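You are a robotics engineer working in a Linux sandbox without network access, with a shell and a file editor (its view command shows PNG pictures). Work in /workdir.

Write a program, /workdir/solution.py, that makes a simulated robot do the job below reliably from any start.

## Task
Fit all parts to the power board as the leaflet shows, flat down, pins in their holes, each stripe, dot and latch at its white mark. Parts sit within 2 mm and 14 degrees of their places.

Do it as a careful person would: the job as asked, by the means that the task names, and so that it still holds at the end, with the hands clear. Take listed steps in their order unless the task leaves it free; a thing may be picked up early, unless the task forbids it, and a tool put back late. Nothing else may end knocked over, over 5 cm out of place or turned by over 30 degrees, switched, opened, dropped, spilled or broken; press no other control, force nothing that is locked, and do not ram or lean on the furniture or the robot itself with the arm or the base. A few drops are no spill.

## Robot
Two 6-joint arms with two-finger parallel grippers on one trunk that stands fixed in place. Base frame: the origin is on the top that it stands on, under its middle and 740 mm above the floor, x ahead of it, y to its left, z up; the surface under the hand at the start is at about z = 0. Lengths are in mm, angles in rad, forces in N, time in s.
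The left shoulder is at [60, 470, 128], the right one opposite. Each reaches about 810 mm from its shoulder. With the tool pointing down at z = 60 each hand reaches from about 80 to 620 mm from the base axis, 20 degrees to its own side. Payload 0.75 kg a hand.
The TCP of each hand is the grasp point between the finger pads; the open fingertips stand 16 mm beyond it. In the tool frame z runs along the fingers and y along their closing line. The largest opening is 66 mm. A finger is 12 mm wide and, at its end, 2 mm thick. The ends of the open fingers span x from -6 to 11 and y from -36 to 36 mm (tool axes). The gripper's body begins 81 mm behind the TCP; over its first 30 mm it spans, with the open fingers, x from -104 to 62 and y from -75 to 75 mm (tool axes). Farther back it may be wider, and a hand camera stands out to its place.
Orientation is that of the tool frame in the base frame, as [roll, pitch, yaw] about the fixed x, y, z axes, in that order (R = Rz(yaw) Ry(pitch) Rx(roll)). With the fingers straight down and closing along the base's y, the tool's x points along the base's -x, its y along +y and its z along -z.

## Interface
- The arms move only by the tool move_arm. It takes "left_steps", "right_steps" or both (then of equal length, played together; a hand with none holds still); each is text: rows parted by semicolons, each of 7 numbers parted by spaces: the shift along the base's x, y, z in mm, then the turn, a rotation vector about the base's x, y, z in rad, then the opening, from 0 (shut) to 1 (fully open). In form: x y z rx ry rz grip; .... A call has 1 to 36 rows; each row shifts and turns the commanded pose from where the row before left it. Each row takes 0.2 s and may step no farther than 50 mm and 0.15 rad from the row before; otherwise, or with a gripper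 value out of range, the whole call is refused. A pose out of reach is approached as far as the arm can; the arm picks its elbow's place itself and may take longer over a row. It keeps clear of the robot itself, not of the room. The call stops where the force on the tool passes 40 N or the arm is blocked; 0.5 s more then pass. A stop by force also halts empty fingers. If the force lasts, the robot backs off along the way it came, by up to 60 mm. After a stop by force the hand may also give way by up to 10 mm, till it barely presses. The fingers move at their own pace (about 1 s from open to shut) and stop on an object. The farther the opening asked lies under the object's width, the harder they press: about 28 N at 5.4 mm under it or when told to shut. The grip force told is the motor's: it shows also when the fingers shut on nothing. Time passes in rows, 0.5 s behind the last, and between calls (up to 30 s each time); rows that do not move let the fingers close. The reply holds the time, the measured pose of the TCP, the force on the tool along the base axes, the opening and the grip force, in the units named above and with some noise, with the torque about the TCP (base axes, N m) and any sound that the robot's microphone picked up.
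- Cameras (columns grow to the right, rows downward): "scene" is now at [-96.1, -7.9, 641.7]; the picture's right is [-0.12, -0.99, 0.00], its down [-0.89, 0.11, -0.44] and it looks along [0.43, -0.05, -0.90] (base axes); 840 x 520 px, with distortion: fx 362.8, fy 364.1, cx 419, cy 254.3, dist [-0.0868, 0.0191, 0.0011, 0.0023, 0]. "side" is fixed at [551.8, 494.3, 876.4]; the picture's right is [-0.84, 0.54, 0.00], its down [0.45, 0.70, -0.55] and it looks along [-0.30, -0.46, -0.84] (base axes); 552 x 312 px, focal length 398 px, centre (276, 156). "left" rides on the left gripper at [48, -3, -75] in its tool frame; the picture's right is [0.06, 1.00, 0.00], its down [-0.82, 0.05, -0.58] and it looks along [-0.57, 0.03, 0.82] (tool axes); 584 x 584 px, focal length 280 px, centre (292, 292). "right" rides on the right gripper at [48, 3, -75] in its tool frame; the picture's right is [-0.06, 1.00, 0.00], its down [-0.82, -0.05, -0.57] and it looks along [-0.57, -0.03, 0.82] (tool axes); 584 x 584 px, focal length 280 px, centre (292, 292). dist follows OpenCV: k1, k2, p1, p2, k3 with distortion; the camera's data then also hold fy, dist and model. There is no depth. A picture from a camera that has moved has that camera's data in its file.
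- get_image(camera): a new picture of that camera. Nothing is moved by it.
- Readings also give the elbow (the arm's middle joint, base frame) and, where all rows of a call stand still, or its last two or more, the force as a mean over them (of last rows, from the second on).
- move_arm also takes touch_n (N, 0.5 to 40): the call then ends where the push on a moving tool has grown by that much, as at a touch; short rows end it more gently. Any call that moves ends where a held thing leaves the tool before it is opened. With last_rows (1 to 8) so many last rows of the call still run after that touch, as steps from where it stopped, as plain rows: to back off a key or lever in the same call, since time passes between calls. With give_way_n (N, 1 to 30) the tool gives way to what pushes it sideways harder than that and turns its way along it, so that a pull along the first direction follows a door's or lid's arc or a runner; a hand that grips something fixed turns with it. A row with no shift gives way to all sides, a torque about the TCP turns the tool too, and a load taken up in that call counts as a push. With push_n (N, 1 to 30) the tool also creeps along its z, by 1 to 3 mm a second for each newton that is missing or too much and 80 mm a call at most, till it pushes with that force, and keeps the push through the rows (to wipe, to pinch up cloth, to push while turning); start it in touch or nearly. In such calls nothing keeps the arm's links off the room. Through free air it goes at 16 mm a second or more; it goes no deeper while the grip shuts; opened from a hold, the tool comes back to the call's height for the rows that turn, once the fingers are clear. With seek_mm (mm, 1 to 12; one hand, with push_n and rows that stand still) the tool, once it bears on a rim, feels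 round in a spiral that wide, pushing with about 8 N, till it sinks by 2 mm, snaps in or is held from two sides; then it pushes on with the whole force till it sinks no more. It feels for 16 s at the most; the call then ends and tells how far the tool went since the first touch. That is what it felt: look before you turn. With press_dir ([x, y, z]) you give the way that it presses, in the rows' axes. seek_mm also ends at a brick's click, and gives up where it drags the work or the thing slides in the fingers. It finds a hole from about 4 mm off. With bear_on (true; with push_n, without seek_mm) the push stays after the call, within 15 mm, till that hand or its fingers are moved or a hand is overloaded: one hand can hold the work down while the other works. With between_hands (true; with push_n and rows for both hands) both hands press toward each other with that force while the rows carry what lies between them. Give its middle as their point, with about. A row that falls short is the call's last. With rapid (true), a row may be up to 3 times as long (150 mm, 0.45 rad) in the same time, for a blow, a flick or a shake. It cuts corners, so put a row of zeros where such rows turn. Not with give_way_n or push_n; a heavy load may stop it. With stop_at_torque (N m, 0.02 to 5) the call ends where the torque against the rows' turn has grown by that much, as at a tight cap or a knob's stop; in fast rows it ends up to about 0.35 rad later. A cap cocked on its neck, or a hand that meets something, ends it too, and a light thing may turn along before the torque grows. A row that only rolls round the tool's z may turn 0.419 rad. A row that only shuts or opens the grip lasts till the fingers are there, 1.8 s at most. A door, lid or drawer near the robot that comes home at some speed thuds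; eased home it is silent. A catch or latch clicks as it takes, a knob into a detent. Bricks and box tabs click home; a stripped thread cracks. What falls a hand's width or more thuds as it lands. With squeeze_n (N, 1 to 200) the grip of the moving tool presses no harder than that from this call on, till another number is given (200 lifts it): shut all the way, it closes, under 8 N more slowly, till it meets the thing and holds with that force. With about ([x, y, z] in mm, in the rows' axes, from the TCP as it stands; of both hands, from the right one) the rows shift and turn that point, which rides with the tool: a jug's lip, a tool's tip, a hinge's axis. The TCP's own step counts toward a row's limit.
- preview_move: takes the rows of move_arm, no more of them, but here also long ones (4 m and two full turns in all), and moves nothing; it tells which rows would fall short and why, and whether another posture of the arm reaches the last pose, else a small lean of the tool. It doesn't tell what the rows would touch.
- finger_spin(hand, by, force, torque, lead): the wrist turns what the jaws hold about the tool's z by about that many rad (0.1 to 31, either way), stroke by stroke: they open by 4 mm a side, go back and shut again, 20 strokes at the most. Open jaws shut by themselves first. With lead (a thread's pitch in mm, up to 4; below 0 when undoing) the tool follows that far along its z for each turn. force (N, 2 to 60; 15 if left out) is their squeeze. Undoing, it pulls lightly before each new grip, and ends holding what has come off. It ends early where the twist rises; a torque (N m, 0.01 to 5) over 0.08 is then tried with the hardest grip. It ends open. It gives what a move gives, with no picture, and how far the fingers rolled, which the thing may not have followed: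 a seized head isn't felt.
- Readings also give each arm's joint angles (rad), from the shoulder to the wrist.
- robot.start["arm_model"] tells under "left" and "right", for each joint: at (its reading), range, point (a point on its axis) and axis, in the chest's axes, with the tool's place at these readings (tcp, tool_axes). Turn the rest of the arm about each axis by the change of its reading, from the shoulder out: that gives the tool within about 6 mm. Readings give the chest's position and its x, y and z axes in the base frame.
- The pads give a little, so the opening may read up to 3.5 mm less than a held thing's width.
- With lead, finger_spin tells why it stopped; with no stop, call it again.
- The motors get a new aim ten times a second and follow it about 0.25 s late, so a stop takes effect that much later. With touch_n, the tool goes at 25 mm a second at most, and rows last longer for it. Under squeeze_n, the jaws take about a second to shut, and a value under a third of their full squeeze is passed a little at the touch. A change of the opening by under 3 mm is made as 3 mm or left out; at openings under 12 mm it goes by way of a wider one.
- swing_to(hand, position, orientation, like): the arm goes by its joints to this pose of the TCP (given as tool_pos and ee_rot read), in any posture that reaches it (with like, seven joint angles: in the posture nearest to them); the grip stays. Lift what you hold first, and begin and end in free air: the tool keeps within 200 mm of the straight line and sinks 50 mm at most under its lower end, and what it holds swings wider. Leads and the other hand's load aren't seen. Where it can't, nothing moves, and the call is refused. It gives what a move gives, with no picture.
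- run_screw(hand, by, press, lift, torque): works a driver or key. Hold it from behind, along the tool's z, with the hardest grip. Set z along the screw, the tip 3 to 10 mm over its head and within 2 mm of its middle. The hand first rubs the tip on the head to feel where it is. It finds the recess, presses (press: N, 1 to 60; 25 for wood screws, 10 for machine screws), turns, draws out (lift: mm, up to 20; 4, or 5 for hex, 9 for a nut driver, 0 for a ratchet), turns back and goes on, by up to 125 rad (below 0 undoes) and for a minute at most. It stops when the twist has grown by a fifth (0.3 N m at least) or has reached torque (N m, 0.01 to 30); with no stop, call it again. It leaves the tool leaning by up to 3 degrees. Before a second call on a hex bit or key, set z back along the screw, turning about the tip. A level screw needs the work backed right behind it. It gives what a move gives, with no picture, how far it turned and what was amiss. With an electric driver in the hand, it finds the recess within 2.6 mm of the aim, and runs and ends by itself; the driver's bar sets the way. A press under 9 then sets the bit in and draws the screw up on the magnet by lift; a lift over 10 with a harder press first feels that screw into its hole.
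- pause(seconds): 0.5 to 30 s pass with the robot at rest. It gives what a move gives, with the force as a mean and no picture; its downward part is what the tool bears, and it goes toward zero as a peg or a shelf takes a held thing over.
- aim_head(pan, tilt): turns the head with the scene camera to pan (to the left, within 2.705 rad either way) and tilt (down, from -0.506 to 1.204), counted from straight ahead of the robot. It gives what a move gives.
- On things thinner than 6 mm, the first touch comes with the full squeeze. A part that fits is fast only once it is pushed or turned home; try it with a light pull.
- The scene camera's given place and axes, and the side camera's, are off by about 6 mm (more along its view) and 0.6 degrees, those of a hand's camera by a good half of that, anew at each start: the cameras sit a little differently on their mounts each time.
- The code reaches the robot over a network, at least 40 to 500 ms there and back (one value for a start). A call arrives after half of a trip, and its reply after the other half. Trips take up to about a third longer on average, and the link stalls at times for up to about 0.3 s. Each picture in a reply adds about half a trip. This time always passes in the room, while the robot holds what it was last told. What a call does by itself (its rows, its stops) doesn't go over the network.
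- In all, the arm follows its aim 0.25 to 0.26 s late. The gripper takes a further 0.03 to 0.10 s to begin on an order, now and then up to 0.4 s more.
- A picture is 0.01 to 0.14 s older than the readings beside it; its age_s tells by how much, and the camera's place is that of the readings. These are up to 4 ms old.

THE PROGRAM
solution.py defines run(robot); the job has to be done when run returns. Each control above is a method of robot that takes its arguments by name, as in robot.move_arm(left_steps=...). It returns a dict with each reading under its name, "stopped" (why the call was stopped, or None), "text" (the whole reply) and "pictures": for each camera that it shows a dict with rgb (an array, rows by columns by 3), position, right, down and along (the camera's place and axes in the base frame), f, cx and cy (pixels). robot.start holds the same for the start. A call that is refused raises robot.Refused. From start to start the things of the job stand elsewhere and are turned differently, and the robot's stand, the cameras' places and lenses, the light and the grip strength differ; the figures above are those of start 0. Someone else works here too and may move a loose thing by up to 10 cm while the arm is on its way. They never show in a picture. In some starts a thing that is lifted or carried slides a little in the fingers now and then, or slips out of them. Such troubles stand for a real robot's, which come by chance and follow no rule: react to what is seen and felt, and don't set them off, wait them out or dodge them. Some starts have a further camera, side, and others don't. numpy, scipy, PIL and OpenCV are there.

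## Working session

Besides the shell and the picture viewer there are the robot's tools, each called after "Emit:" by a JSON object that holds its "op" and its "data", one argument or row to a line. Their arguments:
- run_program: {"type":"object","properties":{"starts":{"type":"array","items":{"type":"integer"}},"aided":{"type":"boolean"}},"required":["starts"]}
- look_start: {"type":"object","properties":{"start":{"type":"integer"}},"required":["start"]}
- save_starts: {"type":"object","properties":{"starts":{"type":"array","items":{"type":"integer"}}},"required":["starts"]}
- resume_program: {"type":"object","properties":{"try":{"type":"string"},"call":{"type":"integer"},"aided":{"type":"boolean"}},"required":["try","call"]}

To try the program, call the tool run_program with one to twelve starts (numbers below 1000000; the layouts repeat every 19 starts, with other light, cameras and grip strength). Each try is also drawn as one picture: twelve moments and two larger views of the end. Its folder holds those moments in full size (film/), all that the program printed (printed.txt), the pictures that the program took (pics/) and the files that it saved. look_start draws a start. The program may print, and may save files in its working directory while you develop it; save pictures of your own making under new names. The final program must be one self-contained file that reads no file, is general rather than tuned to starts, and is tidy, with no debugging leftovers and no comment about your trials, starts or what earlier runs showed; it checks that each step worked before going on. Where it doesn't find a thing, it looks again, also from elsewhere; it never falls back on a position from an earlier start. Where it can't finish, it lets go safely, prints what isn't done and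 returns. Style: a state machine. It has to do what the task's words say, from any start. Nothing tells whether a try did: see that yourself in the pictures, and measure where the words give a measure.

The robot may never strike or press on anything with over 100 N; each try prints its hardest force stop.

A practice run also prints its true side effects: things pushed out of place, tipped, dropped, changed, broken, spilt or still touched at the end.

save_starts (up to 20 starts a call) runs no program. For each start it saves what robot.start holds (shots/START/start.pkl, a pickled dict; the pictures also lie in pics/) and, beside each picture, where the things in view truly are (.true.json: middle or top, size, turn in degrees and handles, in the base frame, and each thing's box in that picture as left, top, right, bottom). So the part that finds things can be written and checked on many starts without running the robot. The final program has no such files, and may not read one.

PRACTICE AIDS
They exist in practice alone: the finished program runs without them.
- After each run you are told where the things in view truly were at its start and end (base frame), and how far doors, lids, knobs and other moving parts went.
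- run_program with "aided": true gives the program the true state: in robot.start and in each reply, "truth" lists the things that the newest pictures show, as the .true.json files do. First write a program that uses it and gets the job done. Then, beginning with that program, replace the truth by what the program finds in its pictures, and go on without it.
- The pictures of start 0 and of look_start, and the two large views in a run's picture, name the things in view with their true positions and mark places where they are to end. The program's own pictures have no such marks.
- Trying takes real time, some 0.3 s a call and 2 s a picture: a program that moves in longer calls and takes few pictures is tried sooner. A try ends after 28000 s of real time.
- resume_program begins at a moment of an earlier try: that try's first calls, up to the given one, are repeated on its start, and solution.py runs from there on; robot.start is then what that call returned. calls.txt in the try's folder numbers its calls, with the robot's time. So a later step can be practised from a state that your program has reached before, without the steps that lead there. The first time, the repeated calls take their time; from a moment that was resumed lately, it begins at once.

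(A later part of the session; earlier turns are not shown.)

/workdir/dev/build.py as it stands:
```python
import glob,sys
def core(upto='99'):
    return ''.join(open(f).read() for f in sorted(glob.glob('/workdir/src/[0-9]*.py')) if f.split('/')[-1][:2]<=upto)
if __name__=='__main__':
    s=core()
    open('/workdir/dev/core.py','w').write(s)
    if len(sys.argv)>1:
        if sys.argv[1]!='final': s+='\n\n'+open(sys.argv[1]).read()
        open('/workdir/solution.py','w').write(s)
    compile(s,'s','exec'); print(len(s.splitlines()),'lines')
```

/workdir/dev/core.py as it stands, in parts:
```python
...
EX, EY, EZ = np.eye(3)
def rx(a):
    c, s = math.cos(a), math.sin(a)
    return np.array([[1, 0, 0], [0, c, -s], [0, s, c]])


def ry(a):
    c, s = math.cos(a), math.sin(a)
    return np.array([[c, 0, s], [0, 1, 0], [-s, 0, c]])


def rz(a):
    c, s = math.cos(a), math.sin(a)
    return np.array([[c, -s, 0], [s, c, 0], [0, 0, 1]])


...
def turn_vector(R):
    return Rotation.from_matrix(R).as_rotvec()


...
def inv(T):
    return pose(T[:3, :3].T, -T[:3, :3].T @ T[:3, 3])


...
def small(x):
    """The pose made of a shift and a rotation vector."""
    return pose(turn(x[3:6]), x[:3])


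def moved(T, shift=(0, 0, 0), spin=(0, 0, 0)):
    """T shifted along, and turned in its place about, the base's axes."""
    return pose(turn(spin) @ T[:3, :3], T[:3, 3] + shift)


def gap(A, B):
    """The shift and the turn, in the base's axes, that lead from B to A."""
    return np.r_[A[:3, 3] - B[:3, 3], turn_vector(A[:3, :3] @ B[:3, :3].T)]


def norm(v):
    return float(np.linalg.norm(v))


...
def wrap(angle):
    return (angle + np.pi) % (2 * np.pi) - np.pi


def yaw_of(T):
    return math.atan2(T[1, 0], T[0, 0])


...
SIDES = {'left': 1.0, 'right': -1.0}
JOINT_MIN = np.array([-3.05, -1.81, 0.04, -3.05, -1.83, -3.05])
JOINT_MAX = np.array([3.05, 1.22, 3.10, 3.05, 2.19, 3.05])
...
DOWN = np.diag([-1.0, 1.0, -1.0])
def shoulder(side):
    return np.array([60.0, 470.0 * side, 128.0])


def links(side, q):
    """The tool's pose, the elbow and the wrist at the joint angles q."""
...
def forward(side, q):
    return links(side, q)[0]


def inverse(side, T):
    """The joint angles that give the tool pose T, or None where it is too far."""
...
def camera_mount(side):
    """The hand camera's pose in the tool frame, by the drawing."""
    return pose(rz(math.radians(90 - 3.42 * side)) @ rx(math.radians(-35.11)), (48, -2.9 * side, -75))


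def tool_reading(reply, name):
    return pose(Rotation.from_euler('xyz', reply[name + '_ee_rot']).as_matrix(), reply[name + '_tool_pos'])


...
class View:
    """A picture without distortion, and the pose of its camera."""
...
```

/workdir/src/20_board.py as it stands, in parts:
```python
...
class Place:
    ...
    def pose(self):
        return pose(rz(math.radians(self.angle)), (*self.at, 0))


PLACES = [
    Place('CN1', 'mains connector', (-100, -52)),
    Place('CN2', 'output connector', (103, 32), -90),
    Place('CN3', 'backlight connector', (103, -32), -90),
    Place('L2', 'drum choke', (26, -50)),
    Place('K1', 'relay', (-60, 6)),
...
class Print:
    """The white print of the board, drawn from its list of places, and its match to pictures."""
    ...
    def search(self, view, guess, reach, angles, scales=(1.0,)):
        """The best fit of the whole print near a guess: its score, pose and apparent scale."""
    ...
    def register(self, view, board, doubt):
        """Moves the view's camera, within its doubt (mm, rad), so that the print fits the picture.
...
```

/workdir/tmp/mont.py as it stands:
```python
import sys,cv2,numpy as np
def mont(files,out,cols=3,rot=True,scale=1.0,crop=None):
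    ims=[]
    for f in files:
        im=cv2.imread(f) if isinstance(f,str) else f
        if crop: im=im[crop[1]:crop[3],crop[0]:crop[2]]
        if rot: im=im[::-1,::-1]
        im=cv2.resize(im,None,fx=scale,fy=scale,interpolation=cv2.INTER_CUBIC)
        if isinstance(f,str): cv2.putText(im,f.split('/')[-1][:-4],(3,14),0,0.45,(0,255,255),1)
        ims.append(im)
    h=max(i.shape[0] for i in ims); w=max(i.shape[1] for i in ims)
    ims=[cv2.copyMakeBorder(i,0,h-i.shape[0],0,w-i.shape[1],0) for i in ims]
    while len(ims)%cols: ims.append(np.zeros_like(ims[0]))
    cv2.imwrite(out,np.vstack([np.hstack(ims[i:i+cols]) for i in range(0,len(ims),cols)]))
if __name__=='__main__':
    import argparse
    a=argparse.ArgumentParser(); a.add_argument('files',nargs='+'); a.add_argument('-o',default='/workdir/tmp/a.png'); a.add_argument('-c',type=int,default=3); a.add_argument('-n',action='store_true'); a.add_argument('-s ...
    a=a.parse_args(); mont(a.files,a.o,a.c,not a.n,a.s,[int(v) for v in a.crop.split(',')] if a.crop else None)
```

```bash
cd /workdir
cd src
cat > 50_arm.py <<'EOF'


# ---------------------------------------------------------------- one arm

def twist_at(point, origin, axes):
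    """How a shift along, and a turn about, these axes at origin move a pose at point."""
    J = np.zeros((6, 6))
    J[:3, :3] = J[3:, 3:] = axes
    J[:3, 3:] = np.cross(axes.T, point - origin).T
    return J


class Arm:
    """An arm whose joint angles and poses are the true ones, as far as its calibration knows them."""
    PARK = np.array([0.1, -0.5, 1.7, 0, 1.7, 0])

    def __init__(self, robot, name):
        self.robot, self.name, self.side = robot, name, SIDES[name]
        self.errors = np.zeros(18)  # of its base (6), its joints' zeros (6) and its camera's mount (6)
        self.grip = 1.0
        self.take(robot.start)
        self.aim = self.read.copy()

    def take(self, reply):
        self.reply = reply
        self.read = self.near(inverse(self.side, tool_reading(reply, self.name)),
                              np.delete(reply[self.name + '_joint angles'], 2))
        self.opening = reply[self.name + '_opening']

    @staticmethod
    def near(q, like):
        return like + wrap(q - like)

    def tool_at(self, q):
        return small(self.errors[:6]) @ forward(self.side, q + self.errors[6:12])

    def joints_for(self, T):
        q = inverse(self.side, inv(small(self.errors[:6])) @ T)
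        return None if q is None else q - self.errors[6:12]

    @property
    def mount(self):
        return small(self.errors[12:]) @ camera_mount(self.side)

    @property
    def tool(self):
        return self.tool_at(self.read)

    def look(self):
        view = View(self.robot.get_image(camera=self.name)['pictures'][self.name])
        view.q = self.near(inverse(self.side, view.told @ inv(camera_mount(self.side))), self.read)
        self.read = view.q
        view.pose = self.tool @ self.mount
        return view

    def jacobian(self, q, point):
        """How each of the errors moves a pose at this point that rides on the hand."""
        q = q + self.errors[6:12]
        T, elbow, wrist = links(self.side, q)
        s, upper = -self.side, rz(-self.side * q[0])
        fore = upper @ ry(q[1] + q[2])
        axes = np.array([s * EZ, upper[:, 1], upper[:, 1], s * fore[:, 2],
                         (fore @ rz(s * q[3]))[:, 1], s * T[:3, 2]])
        pivots = np.array([shoulder(self.side)] * 2 + [elbow] + [wrist] * 3)
        return np.c_[twist_at(point, np.zeros(3), np.eye(3)), np.r_[np.cross(axes, point - pivots).T, axes.T],
                     twist_at(point, T[:3, 3], T[:3, :3])]

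    def swing(self, q):
        T = forward(self.side, q)
        self.take(self.robot.swing_to(hand=self.name, position=T[:3, 3].tolist(),
                                      orientation=Rotation.from_matrix(T[:3, :3]).as_euler('xyz').tolist(),
                                      like=np.insert(q, 2, 0).tolist()))
        self.aim = q.copy()

    def rows(self, start, end, stride):
        for count in itertools.count(1):
            poses = [forward(self.side, q) for q in np.linspace(start, end, count + 1)]
            steps = np.array([gap(b, a) for a, b in zip(poses, poses[1:])])
            if np.linalg.norm(steps[:, :3], axis=1).max() <= stride and \
                    np.linalg.norm(steps[:, 3:], axis=1).max() <= 0.14:
                return list(steps)

    def play(self, steps, **options):
        for first in range(0, len(steps), 36):
            text = '; '.join('%.3f %.3f %.3f %.6f %.6f %.6f %.4f' % (*step, self.grip)
                             for step in steps[first:first + 36])
            self.take(self.robot.move_arm(**{self.name + '_steps': text}, **options))
            if self.reply['stopped']:
                return False
        return True

    def follow(self, aims, stride=45.0, rest=0, **options):
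        steps = []
        for start, end in zip([self.aim] + list(aims), aims):
            steps += self.rows(start, end, stride)
        done = self.play(steps + [np.zeros(6)] * rest, **options)
        self.aim = np.array(aims[-1] if done else self.read)
        return done


def calibrate(arms, sightings, board):
    """Fits the arms' errors and the board's pose to the cameras' poses as the board showed them."""
    doubt = np.r_[[3] * 3, [0.006] * 3, [0.008, 0.02, 0.02, 0.06, 0.06, 0.06], [4] * 3, [0.008] * 3]
    weight = 1 / np.r_[np.tile(doubt, len(arms)), 100, 100, 1]
    noise, focus = np.repeat([0.15, 0.0006], 3), pose(p=(0, 0, 110))
    for damping in (100, 30, 10, 3, 2, 2):
        A, b, misses = [np.diag(weight)], [-weight * np.r_[np.ravel([a.errors for a in arms]), 0, 0, 0]], []
        for arm, q, camera in sightings:
            expected = arm.tool_at(q) @ arm.mount @ focus
            miss = gap(board @ camera @ focus, expected) / noise
            J, first = np.zeros((6, len(weight))), 18 * arms.index(arm)
            J[:, first:first + 18] = arm.jacobian(q, expected[:3, 3])
            J[:, -3:] = -twist_at(expected[:3, 3], board[:3, 3], np.eye(3))[:, [0, 1, 5]]
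            misses.append(norm(miss) / 6 ** 0.5)
            trust = 1 / math.hypot(1, misses[-1] / damping)
            A.append(trust * J / noise[:, None])
            b.append(trust * miss)
        x = np.linalg.lstsq(np.vstack(A), np.concatenate(b), rcond=None)[0]
        for k, arm in enumerate(arms):
            arm.errors = arm.errors + x[18 * k:18 * k + 18]
        board = moved(board, (x[-3], x[-2], 0), x[-1] * EZ)
    return board, np.array(misses)
EOF
cd ../dev; cat > xcommon.py <<'EOF'
import pickle, time
np.set_printoptions(precision=2,suppress=True,linewidth=190)
LOGF=None
def P(*a):
    global LOGF
    if LOGF is None: LOGF=open('out.txt','w')
    print(*a,file=LOGF,flush=True)
def extra(r): return [l for l in r['text'].split('\n') if l.split(':')[0] not in r and 'joints allow' not in l]
def look_pose(arm,target,dist,R):
    C=pose(R)@arm.mount
    return pose(R,np.array(target)-C[:3,2]*dist-C[:3,3])
BOX=np.array([[x,y,z,1] for x in(-104,62) for y in(-75,75) for z in(-81,-111)]+[[0,y,16,1] for y in(-36,36)],float)
def okq(arm,q,mx,low=70):
    if q is None or q[0]>1.3 or abs(q[3])>1.5 or q[4]<0.3 or (q<JOINT_MIN+.1).any() or (q>JOINT_MAX-.1).any(): return False
    T=arm.tool_at(q); p=BOX@T.T
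    return not(p[:,2].min()<low or (p[:,0]-0.577*p[:,2]).max()>mx+150 or np.hypot(p[:,0],p[:,1]).min()<85)
def setup(robot,names=('left',),n=8):
    arms={h:Arm(robot,h) for h in SIDES}
    for a in arms.values(): a.swing(a.PARK)
    pr=Print(); v=View(robot.get_image(camera='scene')['pictures']['scene'])
    sc,board,_=pr.search(v,pose(p=(310,0,24)),180,np.radians(np.arange(0,360,4)))
    rng=np.random.default_rng(1); S=[]; mx=310 if board[0,3]<335 else 360
    for h in names:
        a=arms[h]; k=0
        while k<n:
            yaw=(k/(n-1)-.5)*4-a.side*0.9; R=rz(yaw)@ry(rng.uniform(-0.7,0.7))@rx(rng.uniform(-.3,.3))@DOWN
            q=a.joints_for(look_pose(a,board[:3,3]+[rng.uniform(-60,50),rng.uniform(-80,80),0],rng.uniform(160,240),R))
            if not okq(a,q,mx) or (k and not all(okq(a,a.aim+(q-a.aim)*t,mx,55) for t in np.linspace(.1,1,10))): continue
            a.follow([q]); k+=1; v=a.look()
            sc,Bs,scale=pr.search(v,board,60,np.radians(np.arange(-9,10,3)),(0.88,0.94,1,1.06,1.13))
            c=v.pose[:3,3]; Bs[:3,3]=c+(Bs[:3,3]-c)/scale; v.pose=board@inv(Bs)@v.pose
            pts,pix=pr.register(v,board,(20,0.1))
            if len(pts)>25:
                S.append((a,v.q,inv(board)@v.pose)); board,m=calibrate(list(arms.values()),S,board)
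        P(h,'calib',m,a.errors*np.repeat([1,1e3,57.3,57.3,1,1e3],3),board[:3,3],np.degrees(yaw_of(board)))
        if len(names)>1: a.swing(a.PARK)
    return arms,pr,board
def save(name,v): cv2.imwrite(name+'.png',v.rgb[::-1,::-1,::-1])
WIDTH=np.array([8,50,35,14,18,10])*1e-3
def settle(a,T,tol=0.5,n=4,down=np.array([0,0,-1.]),tag=''):
    q=a.joints_for(T); d=np.where(a.joints_for(moved(T,down*5))-q>=0,1.,-1.)
    lag=getattr(a,'lag',np.array([0,.025,.009,0,0,0]))
    for k in range(n):
        aim=q-lag; back=a.joints_for(moved(T,-down*25))-q
        back=np.where(-d*back>WIDTH,back,-d*WIDTH)
        a.follow([aim+back,aim],stride=15,rest=1); r=a.tool; v=a.look()
        e=gap(a.tool,T); lag=a.read-aim
        P('   settle',tag,k,e*[1,1,1,1e3,1e3,1e3],'reading',gap(r,T)*[1,1,1,1e3,1e3,1e3],'lag',lag*1e3,d)
        if norm(e[:2])<tol and abs(e[2])<2*tol: break
    a.lag=lag
    return v
def line(a,shift,stride=10,**kw):
    n=int(np.ceil(norm(shift)/stride-1e-6)); q0=a.read; T=a.tool
    dq=a.joints_for(moved(T,shift))-q0
    return a.follow([a.aim+dq],stride=stride,**kw)
EOF
cat > x1.py <<'EOF'
exec(open('/workdir/dev/xcommon.py').read())
def run(robot):
    tr=robot.start['truth']; bt=[t for t in tr if t['name']=='power board'][0]
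    arms,pr,board=setup(robot); a=arms['left']
    W=board@inv(pose(rz(np.radians(bt['yaw'])),(*bt['centre'][:2],24)))
    t=[t for t in tr if t['name']=='film capacitor' and t['tilt']==0][0]
    part=W@pose(rz(np.radians(t['yaw'])),(*t['centre'][:2],14))
    G=pose(DOWN,(0,0,22))   # tool in part frame
    a.grip=0.45
    a.follow([a.joints_for(moved(part@G,(0,0,90)))])
    v=settle(a,moved(part@G,(0,0,25)),tag='hover'); save('p0',v)
    line(a,np.array([0,0,-25.])); v=a.look(); save('p1',v); P('at grasp',gap(a.tool,part@G))
    a.grip=0; a.play([np.zeros(6)]); v=a.look(); save('p2',v); P('closed',gap(a.tool,part@G),a.opening,a.reply['left_grip_force'],extra(a.reply))
    g=inv(part)@a.tool; hold=inv(pose(DOWN,(g[0,3],0,g[2,3])))
    line(a,np.array([0,0,90.]),30); v=a.look(); save('p3',v); P('lifted',a.opening,extra(a.reply))
    goal=board@PLACES[6].pose@pose(rz(np.pi))
    a.follow([a.joints_for(moved(goal@inv(hold),(0,0,70)))])
    for k,off in enumerate([(0,0),(0.7,0),(0,0.7),(1.2,0),(0,1.2),(2,0),(0,2),(-1.2,0),(0,-1.2),(0,0)]):
        T=moved(goal@pose(p=(*off,0))@inv(hold),(0,0,8))
        v=settle(a,T,tag=str(off)); pts,pix=pr.register(v,board,(1,0.004)); save('h%d'%k,v)
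        rel=lambda v: (inv(goal)@v.pose@inv(a.mount)@hold)
        P('trial',off,'hover part',rel(v)[:3,3],turn_vector(rel(v)[:3,:3])*1e3,len(pts),'F',a.reply['left_wrist_force'])
        for j in range(4):
            ok=line(a,np.array([0,0,-4.]),2,rest=2); v=a.look(); pts,pix=pr.register(v,board,(1,0.004))
            P('    down',ok,rel(v)[:3,3],turn_vector(rel(v)[:3,:3])*1e3,len(pts),'F',a.reply['left_wrist_force'],a.opening,extra(a.reply))
        save('d%d'%k,v)
        if k==9: break
        line(a,np.array([0,0,40.]),10); P('    up',a.opening,extra(a.reply))
    a.grip=0.35; a.play([np.zeros(6)]); line(a,np.array([0,0,60.]),15); save('end',a.look())
    # gripper seen from the scene camera
    r=robot.get_image(camera='scene'); P([t for t in r['truth'] if t['name'] in('film capacitor','power board')])
    cam=r['pictures']['scene']['position']; out=[]
    for n,(R,g) in enumerate([(rz(0)@rx(-1.57)@DOWN,1),(ry(0.9)@rz(1.57)@DOWN,1),(ry(0.9)@DOWN,1),(ry(0.9)@DOWN,0),(ry(-0.9)@rz(1.57)@DOWN,0),(ry(-0.9)@DOWN,1),(ry(-0.9)@rz(3.0)@DOWN,1)]):
        q=a.joints_for(pose(R,(170,60,330)))
        if q is None or q[0]>1.33 or (q<JOINT_MIN).any() or (q>JOINT_MAX).any(): P('skip',n,q); continue
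        try: a.swing(q)
        except robot.Refused as e: P(e); continue
        a.grip=g; a.play([np.zeros(6)])
        out.append((robot.get_image(camera='scene')['pictures']['scene'],a.tool,g))
    pickle.dump(out,open('grip.pkl','wb'))
    a.swing(a.PARK)
EOF
export PYTHONPATH=.:$PYTHONPATH; python3 build.py x1.py
```

```text
535 lines
```

Emit:
{"op": "run_program", "data": {
  "starts": [1],
  "aided": true
}}

```text
start 1: the program ran to its end; ended at 239 s after 208 calls; force stops 0; side effects: none; picture: runs/008_start1/film.png
truly, at the start (base frame, mm): power board middle [360.0, -40.0, 19.0], turned -90.0 degrees; mains connector middle [185.0, 190.0, 5.0], turned -109.0 degrees; output connector middle [441.0, -329.0, 18.0], turned -90.0 degrees; backlight connector middle [261.0, -451.0, 5.0], turned -168.0 degrees; relay middle [173.0, 120.0, 10.0], turned -78.0 degrees; drum choke middle [240.0, -36.0, 15.0], turned -97.0 degrees; film capacitor middle [202.0, 41.0, 10.0], turned 71.0 degrees; film capacitor middle [355.0, 249.0, 22.0], turned 0.0 degrees; line choke middle [355.0, 195.0, 23.0], turned -90.0 degrees; small transformer middle [326.0, 138.0, 21.0], turned -123.0 degrees; large transformer middle [490.0, 138.0, 24.0], turned 146.0 degrees; small capacitor middle [152.0, -369.0, 7.0], turned 24.0 degrees; small capacitor middle [499.0, -116.0, 14.0], turned 103.0 degrees; small capacitor middle [471.0, -369.0, 8.0], turned -180.0 degrees; small capacitor middle [515.0, -325.0, 12.0], turned 66.0 degrees; heat sink middle [484.0, 244.0, 27.0], turned 103.0 degrees
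truly, at the end (base frame, mm): power board middle [359.0, -39.0, 19.0], turned -89.0 degrees; mains connector middle [185.0, 190.0, 5.0], turned -109.0 degrees; output connector middle [441.0, -329.0, 18.0], turned -90.0 degrees; backlight connector middle [261.0, -451.0, 5.0], turned -168.0 degrees; relay middle [173.0, 120.0, 10.0], turned -78.0 degrees; drum choke middle [241.0, -37.0, 15.0], turned -97.0 degrees; film capacitor middle [202.0, 41.0, 10.0], turned 72.0 degrees; film capacitor middle [350.0, 59.0, 32.0], turned 90.0 degrees; line choke middle [355.0, 195.0, 23.0], turned -90.0 degrees; small transformer middle [326.0, 137.0, 21.0], turned -123.0 degrees; large transformer middle [490.0, 137.0, 24.0], turned 146.0 degrees; small capacitor middle [152.0, -369.0, 7.0], turned 24.0 degrees; small capacitor middle [499.0, -116.0, 14.0], turned 103.0 degrees; small capacitor middle [471.0, -369.0, 8.0], turned -178.0 degrees; small capacitor middle [520.0, -316.0, 7.0], turned 24.0 degrees; heat sink middle [484.0, 244.0, 27.0], turned 103.0 degrees
```

```bash
cd /workdir/runs/008_start1; cut -c1-230 out.txt; export PYTHONPATH=.:$PYTHONPATH; python3 ../../tmp/mont.py p0.png p1.png p2.png p3.png h0.png d0.png h3.png d3.png h5.png d5.png d6.png end.png -n -c 4 -s 1.4 --crop 142,170,442,470
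```

```text
left calib [0.75 0.59 0.73 0.2  0.95 0.49 0.46 0.84] [-0.    0.   -0.36 -2.01 -3.63  0.    0.    0.35 -0.27  0.77  0.85 -2.03  1.24 -4.07 -4.9  -2.91 -1.29  0.63] [355.01 -41.51  24.  ] -90.23545170959268
   settle hover 0 [  2.81  -2.07  12.02 -17.63 -30.99   2.34] reading [  3.71  -2.15  11.83 -17.51 -31.22   3.68] lag [ 2.48 -4.71  5.01 -5.7  -1.61  7.65] [ 1.  1.  1.  1. -1. -1.]
   settle hover 1 [ 1.77 -0.14 -0.03 -2.06  2.54  0.58] reading [ 2.73 -0.29 -0.4  -2.7   2.21  0.18] lag [-1.84  0.06 -1.63 -2.04  1.06  2.07] [ 1.  1.  1.  1. -1. -1.]
   settle hover 2 [-0.32  0.88 -0.5   3.93  2.28  2.  ] reading [ 0.63  0.53 -0.7   4.75  0.39  2.32] lag [-2.27  1.04 -1.1  -4.05  3.74  4.66] [ 1.  1.  1.  1. -1. -1.]
   settle hover 3 [ 0.76 -0.44  1.78 -2.1  -4.12  0.48] reading [ 1.33 -0.47  1.29 -2.32 -4.8   2.22] lag [-2.13 -2.05 -3.57 -5.02  4.76  5.78] [ 1.  1.  1.  1. -1. -1.]
at grasp [-0.33 -0.68  1.05 -0.   -0.   -0.  ]
closed [-1.24 -0.79  0.04 -0.    0.   -0.  ] 9.8 32.2 []
lifted 9.8 []
   settle (0, 0) 0 [-1.84  0.47 -3.23  4.07 -0.51 -1.64] reading [-1.16  0.36 -3.47  4.54 -1.51 -1.26] lag [ 1.43 -1.39  6.54 -7.88 -2.97  8.54] [ 1.  1.  1.  1. -1. -1.]
   settle (0, 0) 1 [-0.26  0.02 -1.34 -2.99  2.81 -0.2 ] reading [ 0.63 -0.06 -1.46 -2.69  2.35  0.65] lag [ 0.25 -1.11 10.73 -3.66 -8.28  5.89] [ 1.  1.  1.  1. -1. -1.]
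   settle (0, 0) 2 [-0.11  0.29  0.88  1.76  1.31 -1.33] reading [ 0.82 -0.06  0.43  0.4  -0.55 -1.41] lag [ 0.08 -1.57  8.47 -3.6  -3.36  4.37] [ 1.  1.  1.  1. -1. -1.]
trial (0, 0) hover part [ 0.08 -0.04  8.87] [ 1.19 -1.74 -1.08] 40 F [2.9, -1.9, 3.9]
    down True [-0.5  -0.22  5.18] [ 1.71 -2.   -1.34] 35 F [1.9, -1.7, 3.9] 9.8 []
    down True [0.02 0.31 0.38] [ 2.02 -3.15 -1.51] 34 F [0.5, 0.1, 6.1] 9.8 []
    down True [-0.6  -0.09  0.32] [-0.34  0.19 -1.55] 34 F [2.7, -3.1, 13.3] 9.8 []
    down True [-0.63 -0.13  0.31] [-1.16  1.13 -1.49] 34 F [1.7, -0.8, 18.9] 9.8 []
    up 9.8 []
   settle (0.7, 0) 0 [ 0.55  0.35 -1.75  5.34  0.51  0.83] reading [ 1.32  0.24 -1.96  3.38  0.52  0.64] lag [-0.16  3.77  5.21 -6.35 -0.77  5.78] [ 1.  1.  1.  1. -1. -1.]
   settle (0.7, 0) 1 [ 0.17 -0.42  2.85 -3.34  2.2   1.66] reading [ 1.21 -0.47  2.84 -2.67  1.38  2.52] lag [-1.45  1.21 -0.2  -2.48  5.74  5.05] [ 1.  1.  1.  1. -1. -1.]
   settle (0.7, 0) 2 [-0.09 -1.13  0.95 -2.47 -3.02 -1.25] reading [ 0.72 -1.05  0.72 -2.49 -3.65 -1.33] lag [ 0.39  0.64 -2.49 -3.59  4.84  5.97] [ 1.  1.  1.  1. -1. -1.]
   settle (0.7, 0) 3 [ 0.    0.91 -2.75  0.99  2.68  0.8 ] reading [ 0.83  0.74 -2.96  1.31  2.46  0.69] lag [-1.29  2.69  3.51 -1.88 -0.86  4.56] [ 1.  1.  1.  1. -1. -1.]
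trial (0.7, 0) hover part [1.57 0.06 5.29] [ 2.75 -1.01  1.03] 39 F [2.2, -2.9, 2.6]
    down True [ 1.19 -0.1   4.57] [ 0.86  1.57 -0.65] 40 F [2.8, -4.6, 14.5] 9.8 []
    down True [0.42 0.18 0.31] [ 0.91  3.01 -0.83] 34 F [2.7, -3.1, 9.5] 9.8 []
    down True [0.16 0.03 0.28] [-0.36  4.6  -0.96] 34 F [2.3, -2.6, 17.0] 9.8 []
    down True [-0.55 -0.43  0.19] [-5.55 11.73 -0.97] 34 F [2.8, -3.6, 19.1] 9.8 []
    up 9.8 []
   settle (0, 0.7) 0 [-0.44 -0.77  1.94  1.23  0.71  2.09] reading [ 0.51 -1.15  1.73  1.47  0.47  2.51] lag [ 0.33  2.94 -3.71 -2.    7.53  8.31] [ 1.  1.  1.  1. -1. -1.]
   settle (0, 0.7) 1 [ 0.74  0.6  -1.19 -3.58 -1.45 -5.95] reading [ 1.53  0.64 -1.37 -4.67 -1.68 -6.24] lag [-1.89  1.36  3.24 -1.09 -1.6  -0.14] [ 1.  1.  1.  1. -1. -1.]
   settle (0, 0.7) 2 [ 0.28  1.04 -0.67  1.33 -2.51  3.08] reading [ 1.23  0.84 -0.67  1.59 -2.57  4.68] lag [-2.4  -0.58  8.99 -4.04 -5.75  3.31] [ 1.  1.  1.  1. -1. -1.]
   settle (0, 0.7) 3 [-1.3  -0.75  1.6  -0.12  2.84 -2.03] reading [-0.08 -0.65  0.83  1.43  0.47 -1.44] lag [-0.4  -1.66  5.33 -1.53  0.52  2.57] [ 1.  1.  1.  1. -1. -1.]
trial (0, 0.7) hover part [-1.08  1.25  9.18] [ 2.73  0.11 -5.61] 38 F [1.0, -1.4, 2.1]
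    down True [-1.14  1.34  5.11] [ 3.66 -0.7  -6.09] 35 F [1.4, -2.7, 2.7] 9.8 []
    down True [-1.11  1.36  4.56] [ 3.06  0.25 -9.15] 35 F [3.7, -4.3, 14.9] 9.8 []
    down True [-1.15  1.29  4.52] [ 1.68  2.13 -8.97] 34 F [1.4, -0.6, 18.5] 9.8 []
    down True [-3.19 -0.08  4.43] [-5.32 13.13 -8.77] 34 F [-1.1, 2.6, 17.4] 9.8 []
    up 9.8 []
   settle (1.2, 0) 0 [ 1.25 -0.82 -0.21 -2.    0.46  2.92] reading [ 2.12 -0.87 -0.57 -2.64  0.36  2.64] lag [-2.1   2.51 -1.27  0.06  1.57  3.32] [ 1.  1.  1.  1. -1. -1.]
   settle (1.2, 0) 1 [ 0.19  0.49 -1.01  4.59 -3.14  1.73] reading [ 1.22  0.45 -1.37  4.57 -3.47  2.68] lag [-0.9   3.98 -0.31 -5.38  1.12  7.87] [ 1.  1.  1.  1. -1. -1.]
   settle (1.2, 0) 2 [-0.44  0.22  0.32 -0.24  5.38 -0.79] reading [ 0.31  0.03  0.05 -0.85  5.44 -1.43] lag [-2.23  4.13 -1.66 -0.63  5.21  4.35] [ 1.  1.  1.  1. -1. -1.]
trial (1.2, 0) hover part [ 1.12 -0.18  8.24] [ 5.68  0.2  -4.37] 41 F [1.9, -1.6, 3.4]
    down True [0.81 0.21 5.43] [ 4.74  1.4  -5.17] 40 F [2.1, -2.6, 3.1] 9.8 []
    down True [0.24 0.18 0.93] [ 4.47  2.73 -5.79] 35 F [2.1, -2.4, 3.9] 9.8 []
    down True [-0.32 -0.07  0.24] [ 2.87  5.3  -5.77] 34 F [3.8, -4.7, 14.2] 9.8 []
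    down True [-0.77 -0.38  0.18] [ 0.02  9.57 -5.87] 33 F [3.1, -3.0, 16.0] 9.8 []
    up 9.8 []
   settle (0, 1.2) 0 [ 0.67  0.18  1.22 -0.9  -3.86 -1.01] reading [ 1.43  0.25  0.62 -0.43 -4.61 -1.31] lag [-2.49  1.54 -1.36 -3.41  4.56  3.91] [ 1.  1.  1.  1. -1. -1.]
   settle (0, 1.2) 1 [-0.94  0.67 -0.92 -2.22  0.86  2.54] reading [ 0.13  0.64 -1.07 -2.53  0.31  2.73] lag [-2.48 -2.2   8.44 -1.34 -2.84  5.82] [ 1.  1.  1.  1. -1. -1.]
   settle (0, 1.2) 2 [ 1.2  -0.67  1.21 -1.41 -0.95  1.93] reading [ 2.12 -0.76  0.73 -2.5  -1.66  2.62] lag [-3.7  -0.34  0.96 -1.33  1.09  6.54] [ 1.  1.  1.  1. -1. -1.]
   settle (0, 1.2) 3 [-0.3   0.23  0.06  1.06  3.26 -2.36] reading [ 0.52  0.14 -0.46  0.32  2.44 -2.39] lag [-4.29  0.24 -0.25  0.83  4.45  2.95] [ 1.  1.  1.  1. -1. -1.]
trial (0, 1.2) hover part [-0.09  0.35  7.76] [ 3.1  -0.77 -7.74] 40 F [2.3, -2.3, 3.7]
    down True [-0.21  0.8   4.62] [ 1.84  0.15 -8.4 ] 37 F [0.0, 0.6, 5.4] 9.8 []
    down True [-0.72  0.38  0.31] [ 1.9  -0.44 -8.4 ] 34 F [0.2, 1.3, 6.5] 9.8 []
    down True [-0.79  0.31  0.24] [-0.25  3.05 -8.72] 34 F [3.0, -3.6, 16.6] 9.8 []
    down True [-0.8   0.23  0.2 ] [-2.52  6.19 -8.84] 34 F [1.5, -0.4, 19.4] 9.8 []
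    up 9.8 []
   settle (2, 0) 0 [-1.    0.63 -0.96  5.02  1.28 -1.3 ] reading [-0.18  0.64 -1.36  4.39  0.54 -0.32] lag [-2.64  0.88  1.99 -1.07  6.42  3.86] [ 1.  1.  1.  1. -1. -1.]
   settle (2, 0) 1 [ 0.58 -1.05  0.73 -4.97 -3.12  3.8 ] reading [ 1.52 -1.07  0.52 -5.44 -3.77  4.75] lag [-2.51  0.16  0.71 -0.77  2.56  7.7 ] [ 1.  1.  1.  1. -1. -1.]
   settle (2, 0) 2 [ 0.55 -0.27 -1.79  2.56  0.56  0.79] reading [ 1.32 -0.26 -1.86  2.36  0.49  0.67] lag [-2.7   5.72 -2.82 -1.83  2.95  8.61] [ 1.  1.  1.  1. -1. -1.]
   settle (2, 0) 3 [-0.23  0.98  1.4  -2.18  1.78 -1.48] reading [ 0.62  0.82  0.94 -2.7   0.37 -1.32] lag [-4.51  0.36  1.68  1.    3.05  4.47] [ 1.  1.  1.  1. -1. -1.]
trial (2, 0) hover part [ 2.46 -0.96  9.28] [ 1.5   2.34 -6.8 ] 41 F [2.0, -2.0, 3.8]
    down True [ 1.85 -0.76  5.34] [ 2.01  2.01 -7.85] 40 F [1.6, -0.9, 3.0] 9.8 []
    down True [ 1.13 -1.12  4.44] [-0.89  5.61 -8.  ] 40 F [3.0, -3.6, 15.5] 9.8 []
    down True [ 1.06 -1.18  4.41] [-1.66  6.5  -8.02] 40 F [1.6, 0.4, 18.8] 9.8 []
    down True [ 0.98 -1.26  4.38] [-4.27 10.13 -7.92] 40 F [0.3, 0.5, 20.7] 9.8 []
    up 9.8 []
   settle (0, 2) 0 [ 0.17 -0.91  0.96  1.82 -0.78 -1.85] reading [ 1.32 -1.15  0.93  1.51 -1.54 -1.42] lag [-3.11  3.04 -6.37 -0.75  9.49  4.54] [ 1.  1.  1.  1. -1. -1.]
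   settle (0, 2) 1 [ 0.27  1.28 -3.52 -2.19  1.35 -0.36] reading [ 1.05  1.14 -3.77 -2.55  0.29  0.83] lag [-5.93  3.11  5.81  1.73 -3.79  0.58] [ 1.  1.  1.  1. -1. -1.]
   settle (0, 2) 2 [-0.17 -0.74  3.08  0.26 -1.49  2.03] reading [ 0.51 -1.25  2.93 -0.41 -1.61  2.55] lag [-4.28  1.14 -1.49  0.29  4.84  4.69] [ 1.  1.  1.  1. -1. -1.]
   settle (0, 2) 3 [-0.3   0.36 -1.08 -1.02 -1.73  1.61] reading [ 0.53  0.25 -1.17 -0.41 -1.65  2.73] lag [-3.86 -0.59  5.34 -0.59 -2.08  6.97] [ 1.  1.  1.  1. -1. -1.]
trial (0, 2) hover part [0.02 1.09 6.82] [-1.3   0.96 -3.8 ] 39 F [2.3, -2.1, 3.0]
    down True [-0.48  0.92  4.47] [-2.92  1.63 -4.17] 35 F [3.4, -3.0, 11.7] 9.8 []
    down True [-0.79  0.46  0.25] [-3.02  1.74 -4.22] 34 F [1.9, -1.8, 9.0] 9.8 []
    down True [-0.83  0.42  0.19] [-5.66  5.75 -4.47] 34 F [3.7, -4.4, 15.8] 9.8 []
    down True [-0.84  0.36  0.17] [-6.57  6.99 -4.71] 34 F [1.6, -0.1, 18.8] 9.8 []
    up 9.8 []
   settle (-1.2, 0) 0 [ 0.23  0.67  0.26  1.59  0.05 -0.07] reading [1.02 0.54 0.03 0.39 0.45 0.57] lag [-4.65 -1.43  5.91 -1.49 -0.48  6.39] [ 1.  1.  1.  1. -1. -1.]
   settle (-1.2, 0) 1 [ 0.06 -0.53 -0.14 -2.43 -0.02 -0.47] reading [ 0.73 -0.35 -0.47 -2.59  0.35  0.61] lag [-4.68 -1.06  5.74 -0.06 -2.69  5.46] [ 1.  1.  1.  1. -1. -1.]
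   settle (-1.2, 0) 2 [-0.57  0.03  0.16  3.57  1.51 -0.46] reading [ 0.22 -0.05 -0.27  2.43  0.5  -0.45] lag [-3.48  0.23  2.9  -0.88  2.65  6.45] [ 1.  1.  1.  1. -1. -1.]
   settle (-1.2, 0) 3 [-0.45  0.12 -0.33 -0.41  1.61 -0.76] reading [ 0.52 -0.05 -0.57 -0.59  0.41 -0.4 ] lag [-3.49 -0.28  4.95  0.75  1.69  5.19] [ 1.  1.  1.  1. -1. -1.]
trial (-1.2, 0) hover part [-1.85 -1.66  7.62] [  1.24   0.19 -10.51] 36 F [1.7, -1.4, 3.6]
    down True [-2.21 -1.75  4.6 ] [  0.49   1.78 -10.61] 33 F [2.1, -2.4, 6.2] 9.8 []
    down True [-3.19 -2.35  4.4 ] [ -3.04   6.85 -10.83] 34 F [3.4, -3.6, 14.3] 9.8 []
    down True [-3.71 -2.65  4.36] [ -5.53  10.43 -10.96] 34 F [2.2, -2.6, 17.0] 9.8 []
    down True [-3.81 -2.72  4.31] [ -6.68  12.05 -10.88] 34 F [-0.6, 1.9, 20.7] 9.8 []
    up 9.8 []
   settle (0, -1.2) 0 [ 0.88 -1.25 -0.52 -3.98 -1.58  1.39] reading [ 1.82 -1.46 -0.48 -4.6  -1.69  0.63] lag [-3.89  2.77  1.38  1.78 -1.96  5.88] [ 1.  1.  1.  1. -1. -1.]
   settle (0, -1.2) 1 [ 0.13  1.13  1.28  2.33 -3.04  0.46] reading [ 1.02  0.85  1.03  3.49 -3.46  0.57] lag [-3.88 -1.51  4.44 -2.22 -0.56  7.52] [ 1.  1.  1.  1. -1. -1.]
   settle (0, -1.2) 2 [-0.67 -0.05  0.23  2.59  3.06 -0.82] reading [ 0.41 -0.26  0.44  2.26  2.54 -1.5 ] lag [-3.14 -0.23  1.38 -1.15  5.09  7.13] [ 1.  1.  1.  1. -1. -1.]
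   settle (0, -1.2) 3 [ 0.94 -0.6   0.19 -6.   -1.52  0.06] reading [ 1.72 -0.76  0.03 -5.62 -1.71  0.65] lag [-4.85 -0.86  1.84  1.15 -0.52  4.79] [ 1.  1.  1.  1. -1. -1.]
trial (0, -1.2) hover part [-1.36 -4.12  8.19] [-1.6   6.18 -9.8 ] 37 F [1.6, -1.5, 4.1]
    down True [-1.06 -3.73  4.55] [ -1.13   6.19 -10.09] 36 F [0.0, 0.6, 6.5] 9.8 []
    down True [-1.13 -3.77  4.4 ] [ -3.44   9.23 -10.1 ] 35 F [3.5, -3.3, 16.1] 9.8 []
    down True [-1.17 -3.81  4.38] [ -5.78  11.98 -10.  ] 35 F [2.2, -1.6, 18.9] 9.8 []
    down True [-1.26 -3.9   4.34] [-7.99 15.21 -9.97] 35 F [-1.0, 0.9, 21.8] 9.8 []
    up 9.8 []
   settle (0, 0) 0 [-0.15  1.82 -0.11  3.73  2.71  1.5 ] reading [ 0.22  1.54 -0.25  2.34  2.5   2.6 ] lag [-6.71 -3.05  6.1   1.24  2.03  4.4 ] [ 1.  1.  1.  1. -1. -1.]
   settle (0, 0) 1 [-1.03 -1.15 -0.07  1.27 -1.73  1.92] reading [-0.18 -1.44 -0.48  1.66 -3.57  2.64] lag [-2.87 -1.65  3.89 -1.    2.9  10.81] [ 1.  1.  1.  1. -1. -1.]
   settle (0, 0) 2 [ 0.94 -1.28  0.38 -0.39  2.06  0.47] reading [ 1.71 -1.26  0.44 -0.71  2.44  0.5 ] lag [-3.71  4.2  -7.74  0.99  9.53  9.89] [ 1.  1.  1.  1. -1. -1.]
   settle (0, 0) 3 [-0.79  0.29 -1.4  -3.79 -0.79 -6.35] reading [ 0.14  0.24 -1.38 -4.64 -1.69 -6.24] lag [-3.34  0.8   3.14  2.6  -1.5   3.4 ] [ 1.  1.  1.  1. -1. -1.]
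trial (0, 0) hover part [-0.28 -1.11  6.75] [ -0.57   3.8  -15.76] 39 F [-0.9, 0.6, 2.0]
    down True [-0.38 -0.71  4.19] [ -0.44   4.79 -16.38] 36 F [3.1, -2.7, 7.0] 9.8 []
    down True [-0.3  -0.15  0.2 ] [  0.69   5.07 -16.95] 34 F [1.5, -3.0, 8.0] 9.8 []
    down True [-0.63 -0.35  0.16] [ -0.43   7.16 -17.86] 33 F [0.2, 0.3, 13.7] 9.8 []
    down True [-0.93 -0.4   0.1 ] [ -2.07  10.11 -17.62] 33 F [0.3, -1.0, 19.0] 9.8 []
[{'name': 'power board', 'centre': [359.0, -39.0, 19.0], 'size': [268.0, 178.0, 21.0], 'yaw': -89.0, 'tilt': 0, 'foot_top_z': [8.0, 29.0]}, {'name': 'film capacitor', 'centre': [202.0, 41.0, 10.0], 'size': [26.0, 11.0, 24.0], 'yaw
skip 1 [0.99 0.55 0.68 0.97 2.22 3.11]
skip 2 [0.99 0.55 0.68 0.97 2.22 1.54]
skip 3 [0.99 0.55 0.68 0.97 2.22 1.54]
skip 4 [ 1.68  0.19  1.23 -0.92  1.73  3.13]
skip 5 [ 1.68  0.19  1.23 -0.92  1.73  1.56]
skip 6 [ 1.68  0.19  1.23 -0.92  1.73 -1.73]
```

View /workdir/tmp/a.png

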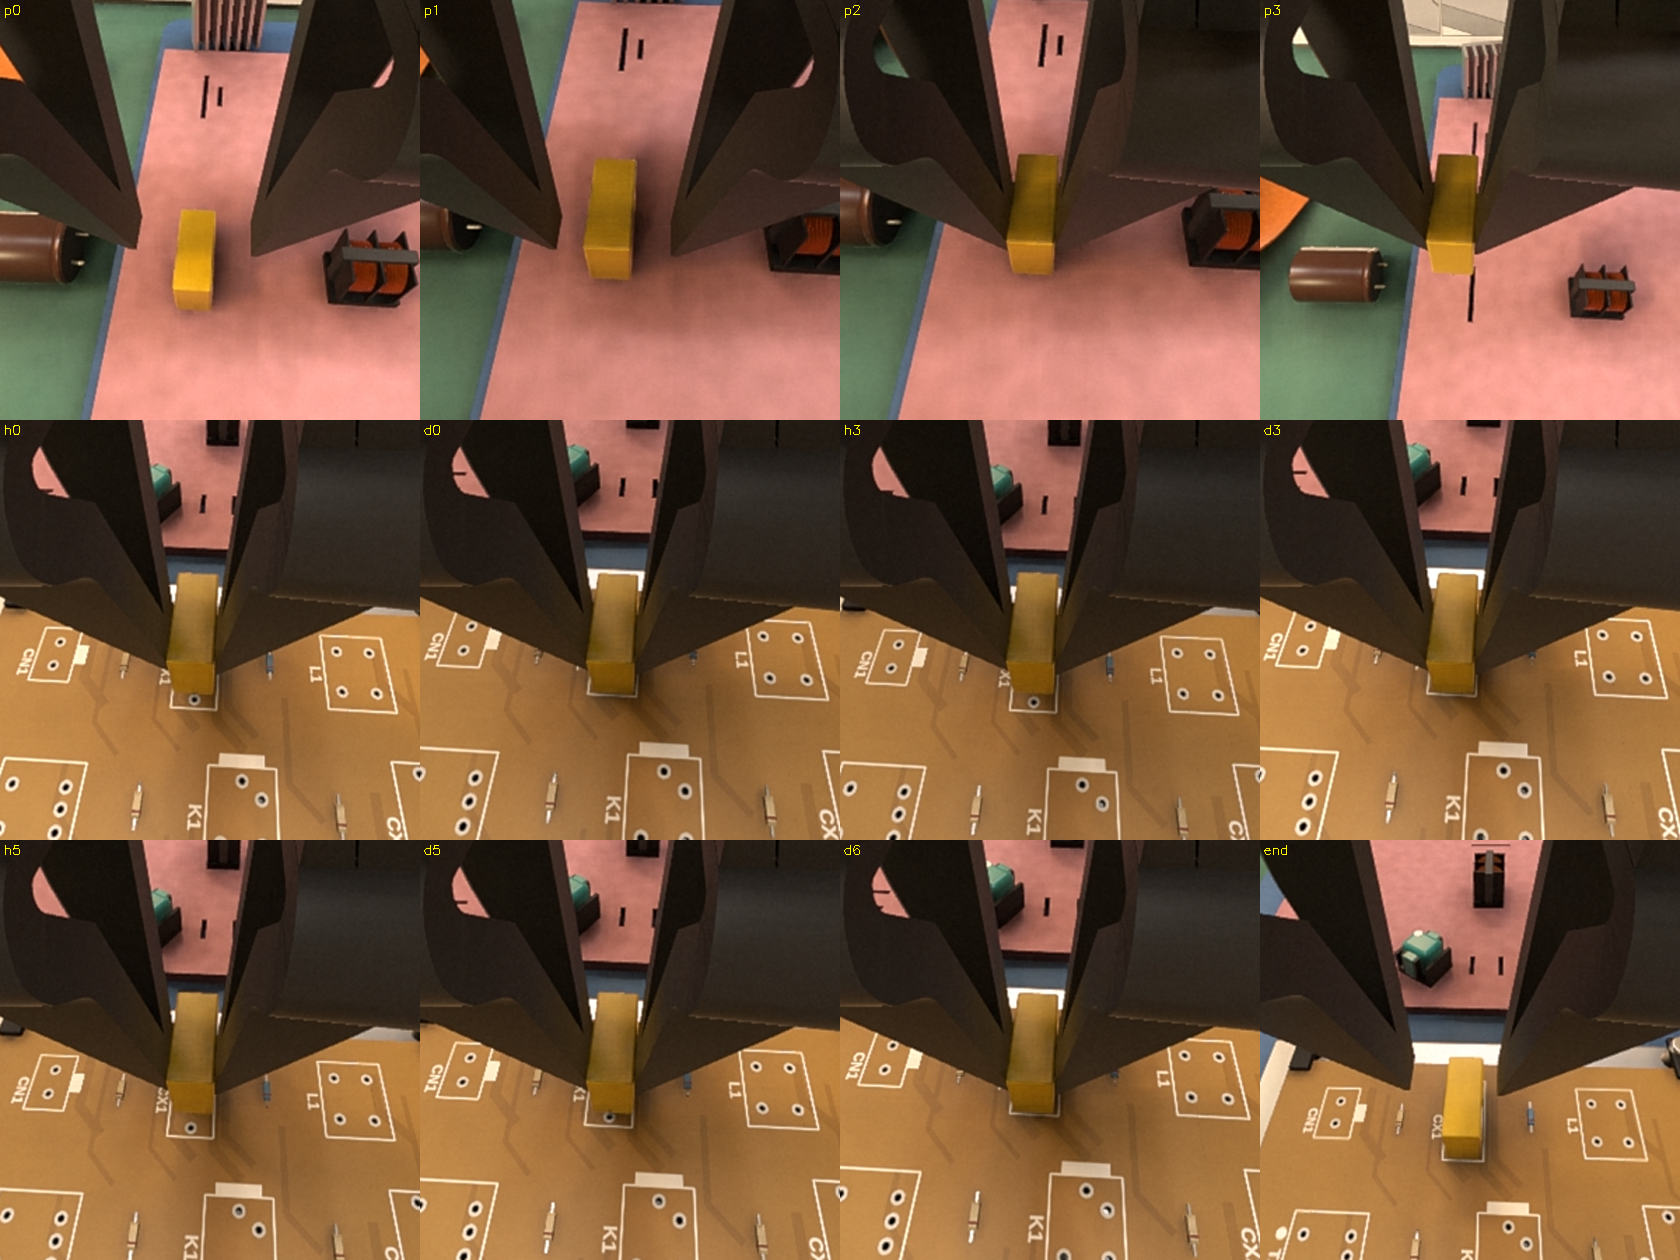

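```bash
cd /workdir
cd dev; cat > x2.py <<'EOF'
exec(open('/workdir/dev/xcommon.py').read())
import os
def tr(*rows): return [np.r_[r,0,0,0] for r in rows]
def free(robot):
    a=Arm(robot,'left'); b=Arm(robot,'right'); b.swing(b.PARK)
    T=pose(DOWN,(350,60,110)); q=a.joints_for(T); a.swing(q)
    S=[1,1,1,1e3,1e3,1e3]
    def rep(tag):
        a.look(); P(tag,gap(a.tool,T)*S,(a.read-q)*1e3,a.reply['time_s'])
    d=np.where(a.joints_for(moved(T,(0,0,-5)))-q>=0,1.,-1.); back=a.joints_for(moved(T,(0,0,25)))-q; P(back*1e3); back=np.where(-d*back>WIDTH,back,-d*WIDTH)
    for k in range(5): a.follow([q+back,q],stride=15,rest=1); rep('fast')
    a.swing(q)
    for k in range(5): a.follow([q+back]+[q+back*t for t in (.6,.35,.25,.18,.12,.07,.03,0)],stride=15,rest=1); rep('slow')
    a.swing(q)
    for k in range(5): a.play(tr((0,0,12.5),(0,0,12.5),(0,0,-12.5),(0,0,-12.5),(0,0,0))); rep('trans fast')
    slow=tr((0,0,12.5),(0,0,12.5),(0,0,-10),(0,0,-6),(0,0,-3),(0,0,-2),(0,0,-1.5),(0,0,-1.5),(0,0,-1),(0,0,0))
    for k in range(5): a.play(slow); rep('trans slow')
    for k in range(4): a.swing(q+back); a.swing(q); rep('swing')
    for k in range(6): a.play(tr((0.4,0,0))+slow); rep('x+0.4')
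    for k in range(6): a.play(tr((0,0.4,0))+slow); rep('y+0.4')
    a.swing(q); a.play(slow); rep('reset')
    for k in range(6): a.play([np.r_[0,0,0,0,0,0.002]]+slow); rep('rz+2')
    for k in range(6): a.play([np.r_[0,0,0,0.002,0,0]]+slow); rep('rx+2')
    a.swing(q); a.play(slow); rep('reset')
    for k in range(8): a.play(tr((0,0,-1),(0,0,0))); rep('z-1')
    for k in range(5): a.play([np.r_[0,0,-1,1e-5,1e-5,1e-5],np.zeros(6)]); rep('z-1 r')
    out=[]
    for n,(p,R,g) in enumerate([((200,130,300),DOWN,1),((200,130,300),rz(-1.57)@DOWN,1),((200,130,300),rz(-1.57)@DOWN,0),((200,130,300),rz(-3.14)@DOWN,0),
            ((200,60,330),rx(-1.2)@DOWN,1),((200,60,330),rx(-1.2)@rz(-1.57)@DOWN,1),((200,60,330),rx(-1.2)@rz(-1.57)@DOWN,0),((200,60,330),rx(-1.2)@rz(-3.14)@DOWN,1),((200,60,330),rx(-1.2)@rz(1.57)@DOWN,1),
            ((200,60,330),rx(-1.2)@rz(-0.8)@DOWN,1),((200,60,330),rx(-1.2)@rz(0.8)@DOWN,1)]):
        q=a.joints_for(pose(R,p))
        if q is None or q[0]>1.33 or (q<JOINT_MIN).any() or (q>JOINT_MAX).any(): P('skip',n,q); continue
        try: a.swing(q)
        except robot.Refused as e: P(e); continue
        a.grip=g; a.play([np.zeros(6)])
        out.append((robot.get_image(camera='scene')['pictures']['scene'],a.tool,g))
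    pickle.dump(out,open('grip.pkl','wb'))
def run(robot):
    if os.getcwd().endswith('start4'): return free(robot)
    trt=robot.start['truth']; bt=[t for t in trt if t['name']=='power board'][0]
    arms,pr,board=setup(robot,n=6); a=arms['left']
    W=board@inv(pose(rz(np.radians(bt['yaw'])),(*bt['centre'][:2],24)))
    t=[t for t in trt if t['name']=='film capacitor' and t['tilt']==0][0]
    part=W@pose(rz(np.radians(t['yaw'])),(*t['centre'][:2],14))
    G=pose(DOWN,(0,0,22))
    a.grip=0.45
    a.follow([a.joints_for(moved(part@G,(0,0,90)))])
    v=settle(a,moved(part@G,(0,0,25)),tag='hover',n=2)
    line(a,np.array([0,0,-25.])); a.grip=0; a.play([np.zeros(6)]); v=a.look()
    g=inv(part)@a.tool; hold=inv(pose(DOWN,(g[0,3],0,g[2,3])))
    line(a,np.array([0,0,90.]),30)
    goal=lambda: board@PLACES[6].pose@pose(rz(np.pi))
    def rep(tag):
        nonlocal board
        r=a.reply; v=a.look(); c=v.pose.copy(); pts,pix=pr.register(v,board,(3,0.02)); rel=inv(goal())@v.pose@inv(a.mount)@hold
        B=c@inv(v.pose)@board
        P(tag,rel[:3,3],turn_vector(rel[:3,:3])*1e3,len(pts),'board',gap(B@PLACES[6].pose,board@PLACES[6].pose)[[0,1,5]]*[1,1,1e3],'F',r['left_wrist_force'],r['time_s'],r['stopped'],extra(r),'lag',(a.read-a.aim)*1e3)
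        return v,B
    for k,(off,kw) in enumerate([((1.8,0),dict(push_n=8,seek_mm=3)),((0,1.8),dict(push_n=8,seek_mm=3)),((-2,-2),dict(push_n=8,seek_mm=4)),((0,-1.8),dict(push_n=3,seek_mm=3)),((-1.8,0),dict(push_n=3,seek_mm=3)),
            ((0,0),dict(push_n=3)),((2.5,0),dict(push_n=3)),((2.5,0),dict(touch_n=4)),((0,0),dict(push_n=8,seek_mm=2))]):
        a.swing(a.joints_for(moved(goal()@inv(hold),(0,0,60))))
        T=moved(goal()@pose(p=(*off,0))@inv(hold),(0,0,8))
        v=settle(a,T,n=2,tag=str(off)); v,B=rep('hover %s %s'%(off,kw))
        if 'touch_n' in kw:
            a.play(tr(*[(0,0,-1)]*12),**kw); rep('   touched'); a.play(tr((0,0,0))); rep('   rest')
        else:
            a.play(tr((0,0,0),(0,0,0)),**kw); rep('   after'); a.play(tr((0,0,0))); v,B=rep('   rest'); save('d%d'%k,v)
        if k==8: break
        a.play(tr(*[(0,0,8)]*5)); v,B=rep('   up')
        board=pose(rz(yaw_of(B)),(*B[:2,3],24))
    a.grip=0.35; a.play([np.zeros(6)]); a.play(tr(*[(0,0,12)]*5)); save('end',a.look())
    a.swing(a.PARK)
EOF
export PYTHONPATH=.:$PYTHONPATH; python3 build.py x2.py
```

```text
566 lines
```

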